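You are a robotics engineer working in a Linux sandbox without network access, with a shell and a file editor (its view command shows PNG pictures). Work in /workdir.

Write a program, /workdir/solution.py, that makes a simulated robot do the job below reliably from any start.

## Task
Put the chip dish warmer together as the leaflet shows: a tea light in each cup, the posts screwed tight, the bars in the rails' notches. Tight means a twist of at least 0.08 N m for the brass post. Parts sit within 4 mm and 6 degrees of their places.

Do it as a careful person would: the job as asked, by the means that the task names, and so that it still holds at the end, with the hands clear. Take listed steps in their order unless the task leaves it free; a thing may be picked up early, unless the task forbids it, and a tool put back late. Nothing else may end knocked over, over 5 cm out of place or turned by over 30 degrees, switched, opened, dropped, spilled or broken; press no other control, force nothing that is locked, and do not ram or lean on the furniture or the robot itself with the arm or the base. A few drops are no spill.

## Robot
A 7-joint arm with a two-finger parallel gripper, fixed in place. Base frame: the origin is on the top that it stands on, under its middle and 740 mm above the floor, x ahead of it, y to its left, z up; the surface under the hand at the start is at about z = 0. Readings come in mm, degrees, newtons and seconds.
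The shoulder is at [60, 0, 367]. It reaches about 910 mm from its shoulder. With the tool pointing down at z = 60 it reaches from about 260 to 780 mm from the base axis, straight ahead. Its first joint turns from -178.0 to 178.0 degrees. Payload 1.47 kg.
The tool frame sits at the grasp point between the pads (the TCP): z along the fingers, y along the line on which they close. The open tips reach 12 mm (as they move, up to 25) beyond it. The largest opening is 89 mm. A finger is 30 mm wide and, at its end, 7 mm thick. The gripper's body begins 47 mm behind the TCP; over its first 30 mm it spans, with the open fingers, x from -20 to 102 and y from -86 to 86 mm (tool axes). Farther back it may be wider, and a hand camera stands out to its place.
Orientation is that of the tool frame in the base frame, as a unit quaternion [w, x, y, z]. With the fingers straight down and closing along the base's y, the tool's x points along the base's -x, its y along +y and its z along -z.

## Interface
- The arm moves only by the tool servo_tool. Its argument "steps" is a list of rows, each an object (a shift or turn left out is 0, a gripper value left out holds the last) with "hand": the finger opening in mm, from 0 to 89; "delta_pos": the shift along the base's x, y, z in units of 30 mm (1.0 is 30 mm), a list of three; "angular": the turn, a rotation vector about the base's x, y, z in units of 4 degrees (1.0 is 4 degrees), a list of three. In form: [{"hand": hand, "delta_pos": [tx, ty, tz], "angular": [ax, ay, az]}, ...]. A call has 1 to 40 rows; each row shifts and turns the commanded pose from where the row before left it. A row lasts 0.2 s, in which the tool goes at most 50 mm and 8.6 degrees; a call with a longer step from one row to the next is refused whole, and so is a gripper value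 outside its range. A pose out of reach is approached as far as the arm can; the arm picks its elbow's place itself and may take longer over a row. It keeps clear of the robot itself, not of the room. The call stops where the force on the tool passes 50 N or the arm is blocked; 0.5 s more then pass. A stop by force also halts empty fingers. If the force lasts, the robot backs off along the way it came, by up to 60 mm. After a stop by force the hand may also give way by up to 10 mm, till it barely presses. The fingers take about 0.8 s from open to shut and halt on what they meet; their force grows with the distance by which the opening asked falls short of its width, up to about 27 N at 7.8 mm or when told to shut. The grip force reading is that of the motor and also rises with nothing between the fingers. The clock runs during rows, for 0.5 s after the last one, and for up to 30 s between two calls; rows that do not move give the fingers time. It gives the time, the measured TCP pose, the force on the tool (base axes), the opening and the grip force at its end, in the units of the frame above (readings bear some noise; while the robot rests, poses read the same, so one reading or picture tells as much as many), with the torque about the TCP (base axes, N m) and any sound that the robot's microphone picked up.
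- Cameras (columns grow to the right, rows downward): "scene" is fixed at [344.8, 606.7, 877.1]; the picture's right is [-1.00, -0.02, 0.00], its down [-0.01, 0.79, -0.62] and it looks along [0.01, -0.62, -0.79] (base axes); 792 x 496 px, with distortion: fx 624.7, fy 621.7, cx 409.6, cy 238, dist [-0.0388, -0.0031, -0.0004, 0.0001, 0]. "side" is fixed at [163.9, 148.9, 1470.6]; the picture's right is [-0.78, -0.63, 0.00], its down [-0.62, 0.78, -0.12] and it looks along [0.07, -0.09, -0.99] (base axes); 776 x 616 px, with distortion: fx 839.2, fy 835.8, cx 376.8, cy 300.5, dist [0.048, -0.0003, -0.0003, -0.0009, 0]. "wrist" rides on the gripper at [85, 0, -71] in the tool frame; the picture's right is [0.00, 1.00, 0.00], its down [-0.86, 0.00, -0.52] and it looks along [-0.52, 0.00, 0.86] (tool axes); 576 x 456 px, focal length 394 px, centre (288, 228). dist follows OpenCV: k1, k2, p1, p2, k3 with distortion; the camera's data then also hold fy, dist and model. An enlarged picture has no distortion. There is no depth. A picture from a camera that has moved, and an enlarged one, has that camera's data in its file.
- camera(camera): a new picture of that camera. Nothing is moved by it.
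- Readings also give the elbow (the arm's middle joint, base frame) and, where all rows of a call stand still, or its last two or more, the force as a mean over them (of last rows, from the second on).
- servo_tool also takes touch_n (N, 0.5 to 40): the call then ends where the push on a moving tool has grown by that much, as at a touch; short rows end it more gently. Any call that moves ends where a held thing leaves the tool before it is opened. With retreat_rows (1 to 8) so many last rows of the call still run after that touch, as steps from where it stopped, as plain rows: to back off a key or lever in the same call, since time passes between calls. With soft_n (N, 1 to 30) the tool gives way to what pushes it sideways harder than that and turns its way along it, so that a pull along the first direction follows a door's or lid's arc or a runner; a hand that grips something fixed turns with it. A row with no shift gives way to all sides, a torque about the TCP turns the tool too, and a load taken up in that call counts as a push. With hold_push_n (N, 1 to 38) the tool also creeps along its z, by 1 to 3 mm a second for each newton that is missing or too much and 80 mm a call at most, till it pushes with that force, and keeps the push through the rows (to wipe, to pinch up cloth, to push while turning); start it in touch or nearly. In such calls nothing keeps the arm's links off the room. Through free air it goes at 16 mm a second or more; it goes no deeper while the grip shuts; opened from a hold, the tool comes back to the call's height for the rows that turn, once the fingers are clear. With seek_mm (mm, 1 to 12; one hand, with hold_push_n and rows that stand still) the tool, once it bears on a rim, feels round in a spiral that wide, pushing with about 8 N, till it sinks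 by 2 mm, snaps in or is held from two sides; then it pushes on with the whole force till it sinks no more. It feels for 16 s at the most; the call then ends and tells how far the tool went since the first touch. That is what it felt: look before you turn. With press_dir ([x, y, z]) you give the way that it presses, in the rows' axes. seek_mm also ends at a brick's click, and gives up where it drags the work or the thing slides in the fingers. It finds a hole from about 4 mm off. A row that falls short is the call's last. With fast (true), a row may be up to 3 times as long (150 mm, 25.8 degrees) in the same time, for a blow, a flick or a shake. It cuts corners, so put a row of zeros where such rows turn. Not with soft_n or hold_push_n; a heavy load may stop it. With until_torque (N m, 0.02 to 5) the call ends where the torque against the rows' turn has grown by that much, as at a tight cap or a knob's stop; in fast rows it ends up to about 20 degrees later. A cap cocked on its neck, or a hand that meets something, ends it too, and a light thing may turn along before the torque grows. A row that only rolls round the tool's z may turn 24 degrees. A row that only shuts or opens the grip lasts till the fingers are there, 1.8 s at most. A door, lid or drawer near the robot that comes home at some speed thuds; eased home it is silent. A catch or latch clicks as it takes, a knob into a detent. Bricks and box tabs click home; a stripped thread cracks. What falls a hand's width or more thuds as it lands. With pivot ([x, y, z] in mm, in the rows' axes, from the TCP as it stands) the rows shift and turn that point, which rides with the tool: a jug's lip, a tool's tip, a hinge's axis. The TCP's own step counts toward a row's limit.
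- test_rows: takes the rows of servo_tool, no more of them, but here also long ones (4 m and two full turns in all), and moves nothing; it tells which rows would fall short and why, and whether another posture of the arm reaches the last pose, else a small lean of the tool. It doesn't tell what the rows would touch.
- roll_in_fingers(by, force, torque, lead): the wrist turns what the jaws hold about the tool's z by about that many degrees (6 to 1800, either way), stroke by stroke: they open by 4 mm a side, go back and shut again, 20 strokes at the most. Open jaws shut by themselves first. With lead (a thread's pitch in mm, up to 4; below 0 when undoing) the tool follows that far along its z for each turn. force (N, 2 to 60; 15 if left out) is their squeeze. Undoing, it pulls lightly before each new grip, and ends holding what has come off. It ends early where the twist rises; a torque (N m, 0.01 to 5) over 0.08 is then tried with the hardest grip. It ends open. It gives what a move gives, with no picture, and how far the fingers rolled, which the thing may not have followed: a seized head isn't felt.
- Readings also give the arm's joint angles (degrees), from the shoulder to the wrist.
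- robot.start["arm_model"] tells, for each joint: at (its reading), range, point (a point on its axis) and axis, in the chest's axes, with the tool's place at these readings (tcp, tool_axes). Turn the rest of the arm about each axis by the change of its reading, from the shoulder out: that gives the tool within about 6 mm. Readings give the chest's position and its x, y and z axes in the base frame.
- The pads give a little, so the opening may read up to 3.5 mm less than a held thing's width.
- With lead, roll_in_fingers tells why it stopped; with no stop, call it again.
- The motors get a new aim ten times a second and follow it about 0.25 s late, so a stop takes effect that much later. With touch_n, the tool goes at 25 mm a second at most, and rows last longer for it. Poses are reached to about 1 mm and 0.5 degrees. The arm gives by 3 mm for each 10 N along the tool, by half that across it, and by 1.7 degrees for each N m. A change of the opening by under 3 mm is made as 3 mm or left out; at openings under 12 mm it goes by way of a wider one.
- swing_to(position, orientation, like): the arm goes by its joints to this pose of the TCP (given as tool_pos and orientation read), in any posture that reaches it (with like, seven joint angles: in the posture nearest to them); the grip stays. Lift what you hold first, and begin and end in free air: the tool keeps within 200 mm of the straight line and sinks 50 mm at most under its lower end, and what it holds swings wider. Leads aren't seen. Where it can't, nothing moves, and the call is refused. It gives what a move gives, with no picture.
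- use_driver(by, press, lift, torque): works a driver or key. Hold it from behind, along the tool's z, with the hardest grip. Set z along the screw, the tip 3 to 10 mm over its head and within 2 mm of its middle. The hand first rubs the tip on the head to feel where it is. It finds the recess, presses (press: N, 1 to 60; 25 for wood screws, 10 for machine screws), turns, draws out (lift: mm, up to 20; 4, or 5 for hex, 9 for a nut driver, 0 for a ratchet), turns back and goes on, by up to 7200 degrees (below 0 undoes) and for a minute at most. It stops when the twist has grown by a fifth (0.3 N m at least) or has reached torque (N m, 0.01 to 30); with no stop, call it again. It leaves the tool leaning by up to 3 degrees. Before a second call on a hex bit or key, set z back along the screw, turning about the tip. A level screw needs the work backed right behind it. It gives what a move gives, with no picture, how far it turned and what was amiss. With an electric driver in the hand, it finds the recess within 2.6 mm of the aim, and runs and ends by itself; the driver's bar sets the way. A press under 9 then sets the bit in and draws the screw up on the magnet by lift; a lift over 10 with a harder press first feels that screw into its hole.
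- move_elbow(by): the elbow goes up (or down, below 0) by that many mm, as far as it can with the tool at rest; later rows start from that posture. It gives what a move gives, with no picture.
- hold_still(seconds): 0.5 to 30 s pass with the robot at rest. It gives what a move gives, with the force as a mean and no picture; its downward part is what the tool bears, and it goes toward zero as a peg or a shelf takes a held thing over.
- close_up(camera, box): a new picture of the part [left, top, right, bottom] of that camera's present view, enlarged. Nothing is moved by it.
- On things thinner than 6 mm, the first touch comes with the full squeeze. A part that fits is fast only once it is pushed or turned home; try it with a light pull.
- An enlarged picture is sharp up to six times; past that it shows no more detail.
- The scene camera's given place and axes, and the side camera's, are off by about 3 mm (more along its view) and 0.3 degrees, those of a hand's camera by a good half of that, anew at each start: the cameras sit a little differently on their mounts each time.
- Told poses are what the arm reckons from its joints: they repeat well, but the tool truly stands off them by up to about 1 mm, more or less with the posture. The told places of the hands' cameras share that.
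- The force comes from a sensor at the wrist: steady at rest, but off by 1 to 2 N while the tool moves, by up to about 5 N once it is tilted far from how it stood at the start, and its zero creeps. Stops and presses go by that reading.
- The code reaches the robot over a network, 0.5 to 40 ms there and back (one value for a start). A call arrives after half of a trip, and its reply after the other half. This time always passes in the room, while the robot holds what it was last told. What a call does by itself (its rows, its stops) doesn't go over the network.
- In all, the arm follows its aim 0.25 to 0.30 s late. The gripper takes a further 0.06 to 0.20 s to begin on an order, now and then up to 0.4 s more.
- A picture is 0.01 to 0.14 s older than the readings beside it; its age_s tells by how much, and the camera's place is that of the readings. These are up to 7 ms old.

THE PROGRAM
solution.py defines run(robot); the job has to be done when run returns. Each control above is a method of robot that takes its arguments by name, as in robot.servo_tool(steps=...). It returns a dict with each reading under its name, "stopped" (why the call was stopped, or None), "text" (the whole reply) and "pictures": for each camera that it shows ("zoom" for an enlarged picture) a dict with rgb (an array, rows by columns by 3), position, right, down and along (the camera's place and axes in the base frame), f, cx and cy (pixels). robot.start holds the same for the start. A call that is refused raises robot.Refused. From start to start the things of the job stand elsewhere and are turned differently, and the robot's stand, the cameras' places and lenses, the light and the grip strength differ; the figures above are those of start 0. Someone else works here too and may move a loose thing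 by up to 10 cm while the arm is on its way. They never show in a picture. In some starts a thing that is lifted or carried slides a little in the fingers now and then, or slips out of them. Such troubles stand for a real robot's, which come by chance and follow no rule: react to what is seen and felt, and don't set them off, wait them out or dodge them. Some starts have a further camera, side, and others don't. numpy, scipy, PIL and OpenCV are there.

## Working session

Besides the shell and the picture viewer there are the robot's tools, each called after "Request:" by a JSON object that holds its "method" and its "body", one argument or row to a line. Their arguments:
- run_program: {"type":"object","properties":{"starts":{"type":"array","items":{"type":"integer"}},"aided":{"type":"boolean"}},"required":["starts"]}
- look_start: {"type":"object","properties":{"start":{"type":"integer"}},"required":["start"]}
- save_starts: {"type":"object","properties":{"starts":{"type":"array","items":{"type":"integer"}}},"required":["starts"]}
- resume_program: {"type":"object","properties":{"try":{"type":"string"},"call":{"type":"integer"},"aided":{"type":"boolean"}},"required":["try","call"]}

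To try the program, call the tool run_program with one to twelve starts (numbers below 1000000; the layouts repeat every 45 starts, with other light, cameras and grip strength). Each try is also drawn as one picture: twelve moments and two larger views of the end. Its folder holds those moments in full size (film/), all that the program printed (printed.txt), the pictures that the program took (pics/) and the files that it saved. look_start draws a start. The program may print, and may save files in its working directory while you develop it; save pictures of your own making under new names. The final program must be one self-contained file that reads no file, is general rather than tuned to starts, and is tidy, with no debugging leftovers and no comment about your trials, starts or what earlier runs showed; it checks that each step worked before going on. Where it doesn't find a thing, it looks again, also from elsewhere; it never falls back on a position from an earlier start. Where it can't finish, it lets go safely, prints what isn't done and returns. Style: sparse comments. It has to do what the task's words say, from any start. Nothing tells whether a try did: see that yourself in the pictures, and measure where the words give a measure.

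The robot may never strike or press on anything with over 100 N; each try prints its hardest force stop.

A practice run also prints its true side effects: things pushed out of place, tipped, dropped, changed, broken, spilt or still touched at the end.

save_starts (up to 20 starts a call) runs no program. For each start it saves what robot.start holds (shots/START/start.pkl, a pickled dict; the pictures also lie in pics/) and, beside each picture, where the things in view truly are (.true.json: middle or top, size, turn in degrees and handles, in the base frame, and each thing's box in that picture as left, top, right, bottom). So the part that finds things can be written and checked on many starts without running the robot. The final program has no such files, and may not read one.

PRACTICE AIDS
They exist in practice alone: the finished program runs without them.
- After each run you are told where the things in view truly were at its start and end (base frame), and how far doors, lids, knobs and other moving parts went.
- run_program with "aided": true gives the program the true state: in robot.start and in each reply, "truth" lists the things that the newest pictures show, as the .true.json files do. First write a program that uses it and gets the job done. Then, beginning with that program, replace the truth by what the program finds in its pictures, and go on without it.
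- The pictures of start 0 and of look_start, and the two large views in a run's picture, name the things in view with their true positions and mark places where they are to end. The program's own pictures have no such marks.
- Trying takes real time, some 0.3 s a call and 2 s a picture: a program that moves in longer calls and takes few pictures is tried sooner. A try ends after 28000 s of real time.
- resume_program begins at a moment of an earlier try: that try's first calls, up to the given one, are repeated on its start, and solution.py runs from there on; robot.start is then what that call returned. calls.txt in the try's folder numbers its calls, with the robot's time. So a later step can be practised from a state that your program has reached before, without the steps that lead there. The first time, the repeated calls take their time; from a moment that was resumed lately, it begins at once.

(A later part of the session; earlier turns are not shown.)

Request:
{"method": "run_program", "body": {
  "starts": [90018,90022,90026,90036,90039,90040,90041,90042,90044,90020,90023,90008]
}}

```text
start 90018: the program ran to its end; ended at 804 s after 395 calls; force stops 0; side effects: none; picture: runs/068_start90018/film.png
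truly, at the start (base frame, mm): candle cup middle [556.0, 97.0, 17.0], turned -136.0 degrees; tea light middle [538.0, 205.0, 18.0], turned 97.0 degrees; candle cup middle [497.0, 138.0, 17.0], turned 140.0 degrees; tea light middle [619.0, 128.0, 17.0], turned -47.0 degrees; candle cup middle [455.0, -54.0, 17.0], turned 49.0 degrees; tea light middle [365.0, 59.0, 20.0], turned -39.0 degrees; notched rail middle [231.0, -312.0, 18.0], turned 38.0 degrees; notched rail middle [122.0, -334.0, 18.0], turned -135.0 degrees; grid bar middle [99.0, -191.0, 18.0], turned -135.0 degrees; grid bar middle [59.0, -231.0, 18.0], turned -135.0 degrees; grid bar middle [20.0, -270.0, 18.0], turned -135.0 degrees; grid bar middle [-48.0, -344.0, 18.0], turned -131.0 degrees; brass post middle [514.0, 267.0, 11.0], turned -60.0 degrees; brass post middle [391.0, 208.0, 21.0], turned -152.0 degrees; brass post middle [395.0, 106.0, 21.0], turned -94.0 degrees; brass post middle [328.0, 146.0, 21.0], turned 12.0 degrees
truly, at the end (base frame, mm): candle cup middle [298.0, -109.0, 31.0], turned -125.0 degrees; tea light middle [298.0, -109.0, 38.0], turned 52.0 degrees; candle cup middle [273.0, -165.0, 31.0], turned 81.0 degrees; tea light middle [325.0, -55.0, 38.0], turned -11.0 degrees; candle cup middle [325.0, -56.0, 31.0], turned 76.0 degrees; tea light middle [272.0, -165.0, 38.0], turned -92.0 degrees; notched rail middle [248.0, -86.0, 82.0], turned 64.0 degrees; notched rail middle [348.0, -135.0, 82.0], turned -116.0 degrees; grid bar middle [331.0, -43.0, 90.0], turned -116.0 degrees; grid bar middle [266.0, -178.0, 90.0], turned -116.0 degrees; grid bar middle [288.0, -133.0, 90.0], turned -116.0 degrees; grid bar middle [309.0, -88.0, 90.0], turned -116.0 degrees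; brass post middle [301.0, -232.0, 57.0], turned 91.0 degrees; brass post middle [395.0, -38.0, 57.0], turned -39.0 degrees; brass post middle [201.0, -183.0, 57.0], turned 137.0 degrees; brass post middle [294.0, 11.0, 57.0], turned 4.0 degrees
Trying again: the grip missed the cup.
Trying again: the post is not where it was.
All assembled.

start 90022: the program ran to its end; ended at 719 s after 360 calls; force stops 0; side effects: none; picture: runs/068_start90022/film.png
truly, at the start (base frame, mm): candle cup middle [670.0, 82.0, 14.0], turned 16.0 degrees; tea light middle [565.0, 90.0, 20.0], turned 131.0 degrees; candle cup middle [552.0, -3.0, 17.0], turned -46.0 degrees; tea light middle [457.0, 122.0, 20.0], turned -113.0 degrees; candle cup middle [470.0, -81.0, 17.0], turned 152.0 degrees; tea light middle [428.0, 47.0, 20.0], turned 121.0 degrees; notched rail middle [209.0, -317.0, 18.0], turned -138.0 degrees; notched rail middle [122.0, -334.0, 18.0], turned -135.0 degrees; grid bar middle [99.0, -191.0, 18.0], turned -135.0 degrees; grid bar middle [59.0, -231.0, 18.0], turned -135.0 degrees; grid bar middle [20.0, -270.0, 18.0], turned -135.0 degrees; grid bar middle [-18.0, -333.0, 18.0], turned 74.0 degrees; brass post middle [505.0, 271.0, 11.0], turned 26.0 degrees; brass post middle [344.0, 205.0, 12.0], turned 83.0 degrees; brass post middle [310.0, 159.0, 18.0], turned 61.0 degrees; brass post middle [368.0, 160.0, 21.0], turned 115.0 degrees
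truly, at the end (base frame, mm): candle cup middle [325.0, -57.0, 31.0], turned 58.0 degrees; tea light middle [324.0, -58.0, 38.0], turned 128.0 degrees; candle cup middle [299.0, -112.0, 31.0], turned -35.0 degrees; tea light middle [273.0, -166.0, 38.0], turned -168.0 degrees; candle cup middle [273.0, -166.0, 31.0], turned 124.0 degrees; tea light middle [299.0, -111.0, 38.0], turned 124.0 degrees; notched rail middle [248.0, -86.0, 82.0], turned -116.0 degrees; notched rail middle [349.0, -136.0, 82.0], turned -116.0 degrees; grid bar middle [265.0, -178.0, 90.0], turned -116.0 degrees; grid bar middle [309.0, -88.0, 90.0], turned -116.0 degrees; grid bar middle [288.0, -134.0, 90.0], turned -117.0 degrees; grid bar middle [331.0, -44.0, 90.0], turned 64.0 degrees; brass post middle [201.0, -184.0, 57.0], turned -171.0 degrees; brass post middle [296.0, 10.0, 57.0], turned 112.0 degrees; brass post middle [302.0, -234.0, 57.0], turned 12.0 degrees; brass post middle [397.0, -40.0, 57.0], turned 104.0 degrees
All assembled.

start 90026: the program ran to its end; ended at 778 s after 388 calls; force stops 0; side effects: none; picture: runs/068_start90026/film.png
truly, at the start (base frame, mm): candle cup middle [620.0, 89.0, 17.0], turned -16.0 degrees; tea light middle [530.0, 166.0, 20.0], turned 156.0 degrees; candle cup middle [527.0, 25.0, 17.0], turned -135.0 degrees; tea light middle [489.0, 89.0, 20.0], turned -120.0 degrees; candle cup middle [333.0, -209.0, 17.0], turned -172.0 degrees; tea light middle [403.0, 65.0, 20.0], turned -39.0 degrees; notched rail middle [168.0, -380.0, 18.0], turned -135.0 degrees; notched rail middle [122.0, -334.0, 18.0], turned -135.0 degrees; grid bar middle [99.0, -191.0, 18.0], turned -135.0 degrees; grid bar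 middle [59.0, -231.0, 18.0], turned -135.0 degrees; grid bar middle [20.0, -270.0, 18.0], turned -135.0 degrees; grid bar middle [-20.0, -310.0, 18.0], turned -135.0 degrees; brass post middle [471.0, 328.0, 11.0], turned -70.0 degrees; brass post middle [340.0, 189.0, 18.0], turned 80.0 degrees; brass post middle [283.0, 152.0, 14.0], turned 91.0 degrees; brass post middle [308.0, 80.0, 21.0], turned 168.0 degrees
truly, at the end (base frame, mm): candle cup middle [286.0, -122.0, 31.0], turned -1.0 degrees; tea light middle [256.0, -174.0, 38.0], turned 99.0 degrees; candle cup middle [314.0, -70.0, 31.0], turned -82.0 degrees; tea light middle [286.0, -121.0, 38.0], turned 170.0 degrees; candle cup middle [257.0, -175.0, 31.0], turned -175.0 degrees; tea light middle [314.0, -70.0, 38.0], turned -41.0 degrees; notched rail middle [236.0, -95.0, 82.0], turned -119.0 degrees; notched rail middle [335.0, -150.0, 82.0], turned -119.0 degrees; grid bar middle [322.0, -57.0, 90.0], turned -120.0 degrees; grid bar middle [249.0, -188.0, 90.0], turned -119.0 degrees; grid bar middle [273.0, -145.0, 90.0], turned -119.0 degrees; grid bar middle [298.0, -101.0, 90.0], turned -119.0 degrees; brass post middle [283.0, -244.0, 57.0], turned -145.0 degrees; brass post middle [387.0, -55.0, 57.0], turned 111.0 degrees; brass post middle [185.0, -190.0, 57.0], turned -19.0 degrees; brass post middle [289.0, -1.0, 57.0], turned 30.0 degrees
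Trying again: the cup is not where it was.
All assembled.

start 90036: the program ran to its end; ended at 732 s after 363 calls; force stops 0; side effects: none; picture: runs/068_start90036/film.png
truly, at the start (base frame, mm): candle cup middle [578.0, 149.0, 17.0], turned 34.0 degrees; tea light middle [666.0, 84.0, 16.0], turned 36.0 degrees; candle cup middle [564.0, -8.0, 17.0], turned -166.0 degrees; tea light middle [380.0, 48.0, 20.0], turned 15.0 degrees; candle cup middle [376.0, -167.0, 17.0], turned -123.0 degrees; tea light middle [594.0, 62.0, 20.0], turned 95.0 degrees; notched rail middle [168.0, -380.0, 18.0], turned -135.0 degrees; notched rail middle [122.0, -334.0, 18.0], turned -135.0 degrees; grid bar middle [99.0, -191.0, 18.0], turned -135.0 degrees; grid bar middle [59.0, -231.0, 18.0], turned -135.0 degrees; grid bar middle [20.0, -270.0, 18.0], turned -135.0 degrees; grid bar middle [-20.0, -310.0, 18.0], turned -135.0 degrees; brass post middle [468.0, 236.0, 21.0], turned -17.0 degrees; brass post middle [423.0, 138.0, 21.0], turned -91.0 degrees; brass post middle [342.0, 148.0, 21.0], turned -47.0 degrees; brass post middle [392.0, 211.0, 21.0], turned 1.0 degrees
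truly, at the end (base frame, mm): candle cup middle [273.0, -165.0, 31.0], turned -18.0 degrees; tea light middle [324.0, -56.0, 38.0], turned 76.0 degrees; candle cup middle [325.0, -57.0, 31.0], turned -158.0 degrees; tea light middle [299.0, -111.0, 38.0], turned -19.0 degrees; candle cup middle [299.0, -111.0, 31.0], turned -85.0 degrees; tea light middle [273.0, -165.0, 38.0], turned 60.0 degrees; notched rail middle [248.0, -87.0, 82.0], turned -115.0 degrees; notched rail middle [349.0, -135.0, 82.0], turned -115.0 degrees; grid bar middle [331.0, -44.0, 90.0], turned -115.0 degrees; grid bar middle [267.0, -179.0, 90.0], turned -115.0 degrees; grid bar middle [288.0, -134.0, 90.0], turned -115.0 degrees; grid bar middle [310.0, -88.0, 90.0], turned -115.0 degrees; brass post middle [395.0, -37.0, 57.0], turned -20.0 degrees; brass post middle [303.0, -232.0, 57.0], turned -82.0 degrees; brass post middle [202.0, -185.0, 57.0], turned -123.0 degrees; brass post middle [293.0, 11.0, 57.0], turned -2.0 degrees
All assembled.

start 90039: the program ran to its end; ended at 749 s after 350 calls; force stops 0; side effects: none; picture: runs/068_start90039/film.png
truly, at the start (base frame, mm): candle cup middle [657.0, 86.0, 16.0], turned 56.0 degrees; tea light middle [545.0, 77.0, 20.0], turned 45.0 degrees; candle cup middle [564.0, -18.0, 17.0], turned -50.0 degrees; tea light middle [471.0, 112.0, 20.0], turned -177.0 degrees; candle cup middle [485.0, -61.0, 17.0], turned 165.0 degrees; tea light middle [387.0, 59.0, 20.0], turned -82.0 degrees; notched rail middle [125.0, -467.0, 18.0], turned 72.0 degrees; notched rail middle [122.0, -334.0, 18.0], turned -135.0 degrees; grid bar middle [99.0, -191.0, 18.0], turned -135.0 degrees; grid bar middle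 [59.0, -231.0, 18.0], turned -135.0 degrees; grid bar middle [20.0, -270.0, 18.0], turned -135.0 degrees; grid bar middle [-20.0, -310.0, 18.0], turned -135.0 degrees; brass post middle [385.0, 254.0, 14.0], turned -155.0 degrees; brass post middle [377.0, 190.0, 21.0], turned -148.0 degrees; brass post middle [307.0, 89.0, 21.0], turned -141.0 degrees; brass post middle [301.0, 176.0, 11.0], turned 120.0 degrees
truly, at the end (base frame, mm): candle cup middle [323.0, -57.0, 31.0], turned 90.0 degrees; tea light middle [322.0, -58.0, 38.0], turned 1.0 degrees; candle cup middle [272.0, -165.0, 31.0], turned -86.0 degrees; tea light middle [271.0, -165.0, 38.0], turned 127.0 degrees; candle cup middle [297.0, -112.0, 31.0], turned -169.0 degrees; tea light middle [297.0, -112.0, 38.0], turned -85.0 degrees; notched rail middle [348.0, -138.0, 82.0], turned 64.0 degrees; notched rail middle [247.0, -88.0, 82.0], turned -116.0 degrees; grid bar middle [330.0, -46.0, 90.0], turned -116.0 degrees; grid bar middle [265.0, -180.0, 90.0], turned -116.0 degrees; grid bar middle [287.0, -136.0, 90.0], turned -116.0 degrees; grid bar middle [309.0, -91.0, 90.0], turned -116.0 degrees; brass post middle [300.0, -233.0, 57.0], turned -139.0 degrees; brass post middle [295.0, 10.0, 57.0], turned -21.0 degrees; brass post middle [395.0, -39.0, 57.0], turned -27.0 degrees; brass post middle [200.0, -184.0, 57.0], turned -17.0 degrees
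All assembled.

start 90040: the program ran to its end; ended at 766 s after 383 calls; force stops 0; side effects: none; picture: runs/068_start90040/film.png
truly, at the start (base frame, mm): candle cup middle [554.0, -9.0, 17.0], turned -123.0 degrees; tea light middle [523.0, 141.0, 20.0], turned -135.0 degrees; candle cup middle [561.0, 189.0, 14.0], turned 62.0 degrees; tea light middle [360.0, 67.0, 20.0], turned -37.0 degrees; candle cup middle [418.0, -125.0, 17.0], turned -54.0 degrees; tea light middle [410.0, 28.0, 20.0], turned -135.0 degrees; notched rail middle [168.0, -380.0, 18.0], turned -135.0 degrees; notched rail middle [122.0, -334.0, 18.0], turned -135.0 degrees; grid bar middle [99.0, -191.0, 18.0], turned -135.0 degrees; grid bar middle [59.0, -231.0, 18.0], turned -135.0 degrees; grid bar middle [20.0, -270.0, 18.0], turned -135.0 degrees; grid bar middle [-20.0, -310.0, 18.0], turned -135.0 degrees; brass post middle [488.0, 245.0, 21.0], turned -33.0 degrees; brass post middle [401.0, 185.0, 21.0], turned -97.0 degrees; brass post middle [395.0, 130.0, 21.0], turned -143.0 degrees; brass post middle [281.0, 144.0, 12.0], turned 33.0 degrees
truly, at the end (base frame, mm): candle cup middle [272.0, -166.0, 31.0], turned -163.0 degrees; tea light middle [272.0, -165.0, 38.0], turned 169.0 degrees; candle cup middle [324.0, -57.0, 31.0], turned 63.0 degrees; tea light middle [324.0, -57.0, 38.0], turned -40.0 degrees; candle cup middle [298.0, -112.0, 31.0], turned -112.0 degrees; tea light middle [298.0, -112.0, 38.0], turned -137.0 degrees; notched rail middle [247.0, -87.0, 82.0], turned -116.0 degrees; notched rail middle [348.0, -135.0, 82.0], turned -115.0 degrees; grid bar middle [265.0, -178.0, 90.0], turned -115.0 degrees; grid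 bar middle [330.0, -44.0, 90.0], turned -116.0 degrees; grid bar middle [287.0, -134.0, 90.0], turned -116.0 degrees; grid bar middle [308.0, -88.0, 90.0], turned -115.0 degrees; brass post middle [294.0, 10.0, 57.0], turned 163.0 degrees; brass post middle [395.0, -38.0, 57.0], turned -67.0 degrees; brass post middle [302.0, -233.0, 57.0], turned 167.0 degrees; brass post middle [201.0, -185.0, 57.0], turned -78.0 degrees
Trying again: the post is not where it was.
Trying again: no way to take the bar.
All assembled.

start 90041: the program ran to its end; ended at 741 s after 376 calls; force stops 0; side effects: none; picture: runs/068_start90041/film.png
truly, at the start (base frame, mm): candle cup middle [644.0, 100.0, 15.0], turned 161.0 degrees; tea light middle [573.0, 76.0, 20.0], turned 42.0 degrees; candle cup middle [478.0, 79.0, 17.0], turned 56.0 degrees; tea light middle [538.0, 135.0, 20.0], turned -151.0 degrees; candle cup middle [465.0, -56.0, 17.0], turned 122.0 degrees; tea light middle [410.0, 28.0, 20.0], turned -135.0 degrees; notched rail middle [210.0, -363.0, 18.0], turned 44.0 degrees; notched rail middle [122.0, -334.0, 18.0], turned -135.0 degrees; grid bar middle [99.0, -191.0, 18.0], turned -135.0 degrees; grid bar middle [59.0, -231.0, 18.0], turned -135.0 degrees; grid bar middle [20.0, -270.0, 18.0], turned -135.0 degrees; grid bar middle [-20.0, -310.0, 18.0], turned -135.0 degrees; brass post middle [488.0, 277.0, 15.0], turned -12.0 degrees; brass post middle [386.0, 169.0, 21.0], turned -93.0 degrees; brass post middle [365.0, 227.0, 11.0], turned 26.0 degrees; brass post middle [346.0, 53.0, 21.0], turned -75.0 degrees
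truly, at the end (base frame, mm): candle cup middle [322.0, -64.0, 31.0], turned -170.0 degrees; tea light middle [296.0, -116.0, 38.0], turned 7.0 degrees; candle cup middle [270.0, -171.0, 31.0], turned 7.0 degrees; tea light middle [269.0, -171.0, 38.0], turned 151.0 degrees; candle cup middle [297.0, -117.0, 31.0], turned 58.0 degrees; tea light middle [323.0, -64.0, 38.0], turned -159.0 degrees; notched rail middle [246.0, -94.0, 82.0], turned 64.0 degrees; notched rail middle [346.0, -143.0, 82.0], turned -116.0 degrees; grid bar middle [329.0, -51.0, 90.0], turned -116.0 degrees; grid bar middle [263.0, -185.0, 90.0], turned -116.0 degrees; grid bar middle [284.0, -140.0, 90.0], turned -116.0 degrees; grid bar middle [308.0, -96.0, 90.0], turned -116.0 degrees; brass post middle [299.0, -239.0, 57.0], turned 130.0 degrees; brass post middle [293.0, 4.0, 57.0], turned -20.0 degrees; brass post middle [198.0, -190.0, 57.0], turned -52.0 degrees; brass post middle [394.0, -45.0, 57.0], turned 150.0 degrees
All assembled.

start 90042: the program ran to its end; ended at 765 s after 367 calls; force stops 0; side effects: none; picture: runs/068_start90042/film.png
truly, at the start (base frame, mm): candle cup middle [647.0, 48.0, 16.0], turned 120.0 degrees; tea light middle [601.0, 112.0, 20.0], turned 52.0 degrees; candle cup middle [512.0, 144.0, 17.0], turned 136.0 degrees; tea light middle [456.0, 114.0, 20.0], turned 138.0 degrees; candle cup middle [446.0, -13.0, 17.0], turned -85.0 degrees; tea light middle [382.0, 84.0, 20.0], turned -170.0 degrees; notched rail middle [168.0, -380.0, 18.0], turned -135.0 degrees; notched rail middle [71.0, -418.0, 18.0], turned 47.0 degrees; grid bar middle [99.0, -191.0, 18.0], turned -135.0 degrees; grid bar middle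 [59.0, -231.0, 18.0], turned -135.0 degrees; grid bar middle [20.0, -270.0, 18.0], turned -135.0 degrees; grid bar middle [-20.0, -310.0, 18.0], turned -135.0 degrees; brass post middle [467.0, 315.0, 11.0], turned 8.0 degrees; brass post middle [277.0, 141.0, 12.0], turned -176.0 degrees; brass post middle [363.0, 232.0, 11.0], turned 108.0 degrees; brass post middle [341.0, 188.0, 18.0], turned -174.0 degrees
truly, at the end (base frame, mm): candle cup middle [325.0, -56.0, 31.0], turned 47.0 degrees; tea light middle [324.0, -57.0, 38.0], turned 50.0 degrees; candle cup middle [272.0, -164.0, 31.0], turned 83.0 degrees; tea light middle [272.0, -163.0, 38.0], turned 78.0 degrees; candle cup middle [298.0, -111.0, 31.0], turned -50.0 degrees; tea light middle [297.0, -111.0, 38.0], turned 171.0 degrees; notched rail middle [349.0, -136.0, 82.0], turned -116.0 degrees; notched rail middle [247.0, -87.0, 82.0], turned 64.0 degrees; grid bar middle [331.0, -44.0, 90.0], turned -116.0 degrees; grid bar middle [266.0, -178.0, 90.0], turned -116.0 degrees; grid bar middle [287.0, -133.0, 90.0], turned -116.0 degrees; grid bar middle [309.0, -88.0, 90.0], turned -115.0 degrees; brass post middle [396.0, -37.0, 57.0], turned -139.0 degrees; brass post middle [295.0, 11.0, 57.0], turned 27.0 degrees; brass post middle [201.0, -183.0, 57.0], turned 38.0 degrees; brass post middle [302.0, -232.0, 57.0], turned 102.0 degrees
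All assembled.

start 90044: the program ran to its end; ended at 787 s after 387 calls; force stops 0; side effects: none; picture: runs/068_start90044/film.png
truly, at the start (base frame, mm): candle cup middle [608.0, 82.0, 17.0], turned -50.0 degrees; tea light middle [590.0, 4.0, 20.0], turned -137.0 degrees; candle cup middle [543.0, 199.0, 16.0], turned 131.0 degrees; tea light middle [525.0, 120.0, 20.0], turned -23.0 degrees; candle cup middle [296.0, -253.0, 17.0], turned 75.0 degrees; tea light middle [476.0, 162.0, 20.0], turned 165.0 degrees; notched rail middle [168.0, -380.0, 18.0], turned -135.0 degrees; notched rail middle [122.0, -334.0, 18.0], turned -135.0 degrees; grid bar middle [99.0, -191.0, 18.0], turned -135.0 degrees; grid bar middle [59.0, -231.0, 18.0], turned -135.0 degrees; grid bar middle [20.0, -270.0, 18.0], turned -135.0 degrees; grid bar middle [-20.0, -310.0, 18.0], turned -135.0 degrees; brass post middle [393.0, 268.0, 11.0], turned -172.0 degrees; brass post middle [390.0, 183.0, 21.0], turned 44.0 degrees; brass post middle [316.0, 202.0, 11.0], turned 96.0 degrees; brass post middle [308.0, 128.0, 21.0], turned -32.0 degrees
truly, at the end (base frame, mm): candle cup middle [299.0, -109.0, 31.0], turned -137.0 degrees; tea light middle [273.0, -164.0, 38.0], turned -173.0 degrees; candle cup middle [326.0, -55.0, 31.0], turned 136.0 degrees; tea light middle [299.0, -108.0, 38.0], turned -62.0 degrees; candle cup middle [274.0, -164.0, 31.0], turned 118.0 degrees; tea light middle [325.0, -55.0, 38.0], turned 119.0 degrees; notched rail middle [250.0, -86.0, 82.0], turned -116.0 degrees; notched rail middle [350.0, -135.0, 82.0], turned -116.0 degrees; grid bar middle [332.0, -42.0, 90.0], turned -115.0 degrees; grid bar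 middle [267.0, -177.0, 90.0], turned -116.0 degrees; grid bar middle [289.0, -132.0, 90.0], turned -116.0 degrees; grid bar middle [310.0, -87.0, 90.0], turned -116.0 degrees; brass post middle [296.0, 12.0, 57.0], turned 138.0 degrees; brass post middle [397.0, -37.0, 57.0], turned 13.0 degrees; brass post middle [202.0, -182.0, 57.0], turned 18.0 degrees; brass post middle [303.0, -231.0, 57.0], turned -67.0 degrees
Trying again: stopped in row 3: the held thing left the tool; the commanded pose is now the measured one.
All assembled.

start 90020: the program ran to its end; ended at 822 s after 472 calls; force stops 0; side effects: none; picture: runs/068_start90020/film.png
truly, at the start (base frame, mm): candle cup middle [415.0, 570.0, 17.0], turned -97.0 degrees; tea light middle [282.0, 567.0, 20.0], turned 153.0 degrees; candle cup middle [355.0, 490.0, 17.0], turned -90.0 degrees; tea light middle [235.0, 472.0, 20.0], turned -137.0 degrees; candle cup middle [380.0, 241.0, 17.0], turned 61.0 degrees; tea light middle [270.0, 410.0, 20.0], turned -90.0 degrees; notched rail middle [387.0, -50.0, 18.0], turned -90.0 degrees; notched rail middle [323.0, -50.0, 18.0], turned -90.0 degrees; grid bar middle [205.0, 35.0, 18.0], turned -90.0 degrees; grid bar middle [205.0, -21.0, 18.0], turned -90.0 degrees; grid bar middle [205.0, -77.0, 18.0], turned -90.0 degrees; grid bar middle [205.0, -192.0, 15.0], turned 80.0 degrees; brass post middle [175.0, 643.0, 12.0], turned 18.0 degrees; brass post middle [90.0, 403.0, 11.0], turned 164.0 degrees; brass post middle [107.0, 442.0, 16.0], turned -141.0 degrees; brass post middle [152.0, 508.0, 21.0], turned -175.0 degrees
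truly, at the end (base frame, mm): candle cup middle [244.0, 303.0, 31.0], turned -91.0 degrees; tea light middle [264.0, 246.0, 38.0], turned 150.0 degrees; candle cup middle [264.0, 246.0, 31.0], turned -76.0 degrees; tea light middle [285.0, 189.0, 38.0], turned -172.0 degrees; candle cup middle [285.0, 189.0, 31.0], turned 64.0 degrees; tea light middle [244.0, 302.0, 38.0], turned -114.0 degrees; notched rail middle [212.0, 227.0, 82.0], turned 110.0 degrees; notched rail middle [318.0, 266.0, 82.0], turned 110.0 degrees; grid bar middle [240.0, 316.0, 90.0], turned -70.0 degrees; grid bar middle [291.0, 175.0, 90.0], turned -70.0 degrees; grid bar middle [256.0, 269.0, 90.0], turned -70.0 degrees; grid bar middle [273.0, 222.0, 90.0], turned 110.0 degrees; brass post middle [175.0, 329.0, 57.0], turned -28.0 degrees; brass post middle [354.0, 164.0, 57.0], turned -17.0 degrees; brass post middle [249.0, 126.0, 57.0], turned -137.0 degrees; brass post middle [280.0, 367.0, 57.0], turned 106.0 degrees
Trying again: the post is not where it was.
Trying again: the post won't tighten.
All assembled.

start 90023: the program ran to its end; ended at 832 s after 408 calls; force stops 0; side effects: none; picture: runs/068_start90023/film.png
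truly, at the start (base frame, mm): candle cup middle [311.0, 500.0, 17.0], turned 174.0 degrees; tea light middle [237.0, 525.0, 18.0], turned 100.0 degrees; candle cup middle [369.0, 398.0, 17.0], turned -102.0 degrees; tea light middle [415.0, 492.0, 20.0], turned 22.0 degrees; candle cup middle [279.0, 290.0, 17.0], turned -77.0 degrees; tea light middle [222.0, 354.0, 20.0], turned 85.0 degrees; notched rail middle [410.0, -106.0, 18.0], turned 91.0 degrees; notched rail middle [323.0, -150.0, 18.0], turned -90.0 degrees; grid bar middle [205.0, -65.0, 18.0], turned -90.0 degrees; grid bar middle [205.0, -121.0, 18.0], turned -90.0 degrees; grid bar middle [205.0, -177.0, 18.0], turned -90.0 degrees; grid bar middle [205.0, -233.0, 18.0], turned -90.0 degrees; brass post middle [180.0, 511.0, 21.0], turned -104.0 degrees; brass post middle [146.0, 365.0, 21.0], turned 68.0 degrees; brass post middle [127.0, 405.0, 21.0], turned -113.0 degrees; brass post middle [86.0, 345.0, 11.0], turned 102.0 degrees
truly, at the end (base frame, mm): candle cup middle [267.0, 183.0, 31.0], turned 176.0 degrees; tea light middle [267.0, 183.0, 38.0], turned 123.0 degrees; candle cup middle [288.0, 126.0, 31.0], turned -96.0 degrees; tea light middle [288.0, 125.0, 38.0], turned 28.0 degrees; candle cup middle [309.0, 71.0, 31.0], turned -130.0 degrees; tea light middle [309.0, 71.0, 38.0], turned 36.0 degrees; notched rail middle [236.0, 107.0, 82.0], turned -69.0 degrees; notched rail middle [342.0, 146.0, 82.0], turned 111.0 degrees; grid bar middle [262.0, 196.0, 90.0], turned -69.0 degrees; grid bar middle [315.0, 56.0, 90.0], turned -69.0 degrees; grid bar middle [279.0, 150.0, 90.0], turned -70.0 degrees; grid bar middle [297.0, 103.0, 90.0], turned -69.0 degrees; brass post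 middle [378.0, 45.0, 57.0], turned 37.0 degrees; brass post middle [303.0, 247.0, 57.0], turned -150.0 degrees; brass post middle [198.0, 208.0, 57.0], turned 31.0 degrees; brass post middle [273.0, 6.0, 57.0], turned -30.0 degrees
Trying again: the bar is not where it was.
All assembled.

start 90008: the program ran to its end; ended at 929 s after 457 calls; force stops 0; side effects: none; picture: runs/068_start90008/film.png
truly, at the start (base frame, mm): candle cup middle [367.0, 587.0, 17.0], turned -36.0 degrees; tea light middle [207.0, 470.0, 20.0], turned -142.0 degrees; candle cup middle [388.0, 490.0, 17.0], turned 38.0 degrees; tea light middle [270.0, 490.0, 20.0], turned -90.0 degrees; candle cup middle [395.0, 408.0, 17.0], turned 162.0 degrees; tea light middle [231.0, 391.0, 20.0], turned -46.0 degrees; notched rail middle [399.0, -122.0, 18.0], turned 86.0 degrees; notched rail middle [323.0, -50.0, 18.0], turned -90.0 degrees; grid bar middle [205.0, 35.0, 18.0], turned -90.0 degrees; grid bar middle [202.0, -200.0, 9.0], turned 95.0 degrees; grid bar middle [205.0, -77.0, 18.0], turned -90.0 degrees; grid bar middle [205.0, -133.0, 18.0], turned -90.0 degrees; brass post middle [38.0, 550.0, 11.0], turned -157.0 degrees; brass post middle [78.0, 441.0, 11.0], turned 126.0 degrees; brass post middle [100.0, 479.0, 15.0], turned -141.0 degrees; brass post middle [141.0, 434.0, 21.0], turned 125.0 degrees
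truly, at the end (base frame, mm): candle cup middle [272.0, 296.0, 31.0], turned -26.0 degrees; tea light middle [297.0, 179.0, 38.0], turned -175.0 degrees; candle cup middle [298.0, 180.0, 31.0], turned 23.0 degrees; tea light middle [285.0, 236.0, 38.0], turned -88.0 degrees; candle cup middle [285.0, 237.0, 31.0], turned 179.0 degrees; tea light middle [272.0, 295.0, 38.0], turned -87.0 degrees; notched rail middle [340.0, 251.0, 82.0], turned -77.0 degrees; notched rail middle [231.0, 225.0, 82.0], turned 103.0 degrees; grid bar middle [302.0, 165.0, 90.0], turned -77.0 degrees; grid bar middle [268.0, 312.0, 90.0], turned 103.0 degrees; grid bar middle [291.0, 214.0, 90.0], turned -77.0 degrees; grid bar middle [279.0, 263.0, 90.0], turned -77.0 degrees; brass post middle [254.0, 119.0, 57.0], turned 142.0 degrees; brass post middle [316.0, 355.0, 57.0], turned 169.0 degrees; brass post middle [206.0, 330.0, 57.0], turned 10.0 degrees; brass post middle [364.0, 144.0, 57.0], turned 33.0 degrees
Trying again: the cup won't go in.
Trying again: stopped in row 10: the force on the tool changed by as much as was asked; the commanded pose now lies on the row's line, as far along as the tool got.
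Trying again: stopped in row 10: the force on the tool changed by as much as was asked; the commanded pose now lies on the row's line, as far along as the tool got.
Trying again: stopped in row 6: the held thing left the tool; the commanded pose is now the measured one.
All assembled.
```

```bash
cd /workdir && md5sum solution.py final_v1.py && python3 -m py_compile solution.py && echo compiled && wc -l solution.py && grep -n -E "open\(|pickle|truth|imwrite|\.save\(" solution.py | head
```

```text
88d0c65c2766b064608b325cc8e290a0  solution.py
88d0c65c2766b064608b325cc8e290a0  final_v1.py
compiled
1811 solution.py
```

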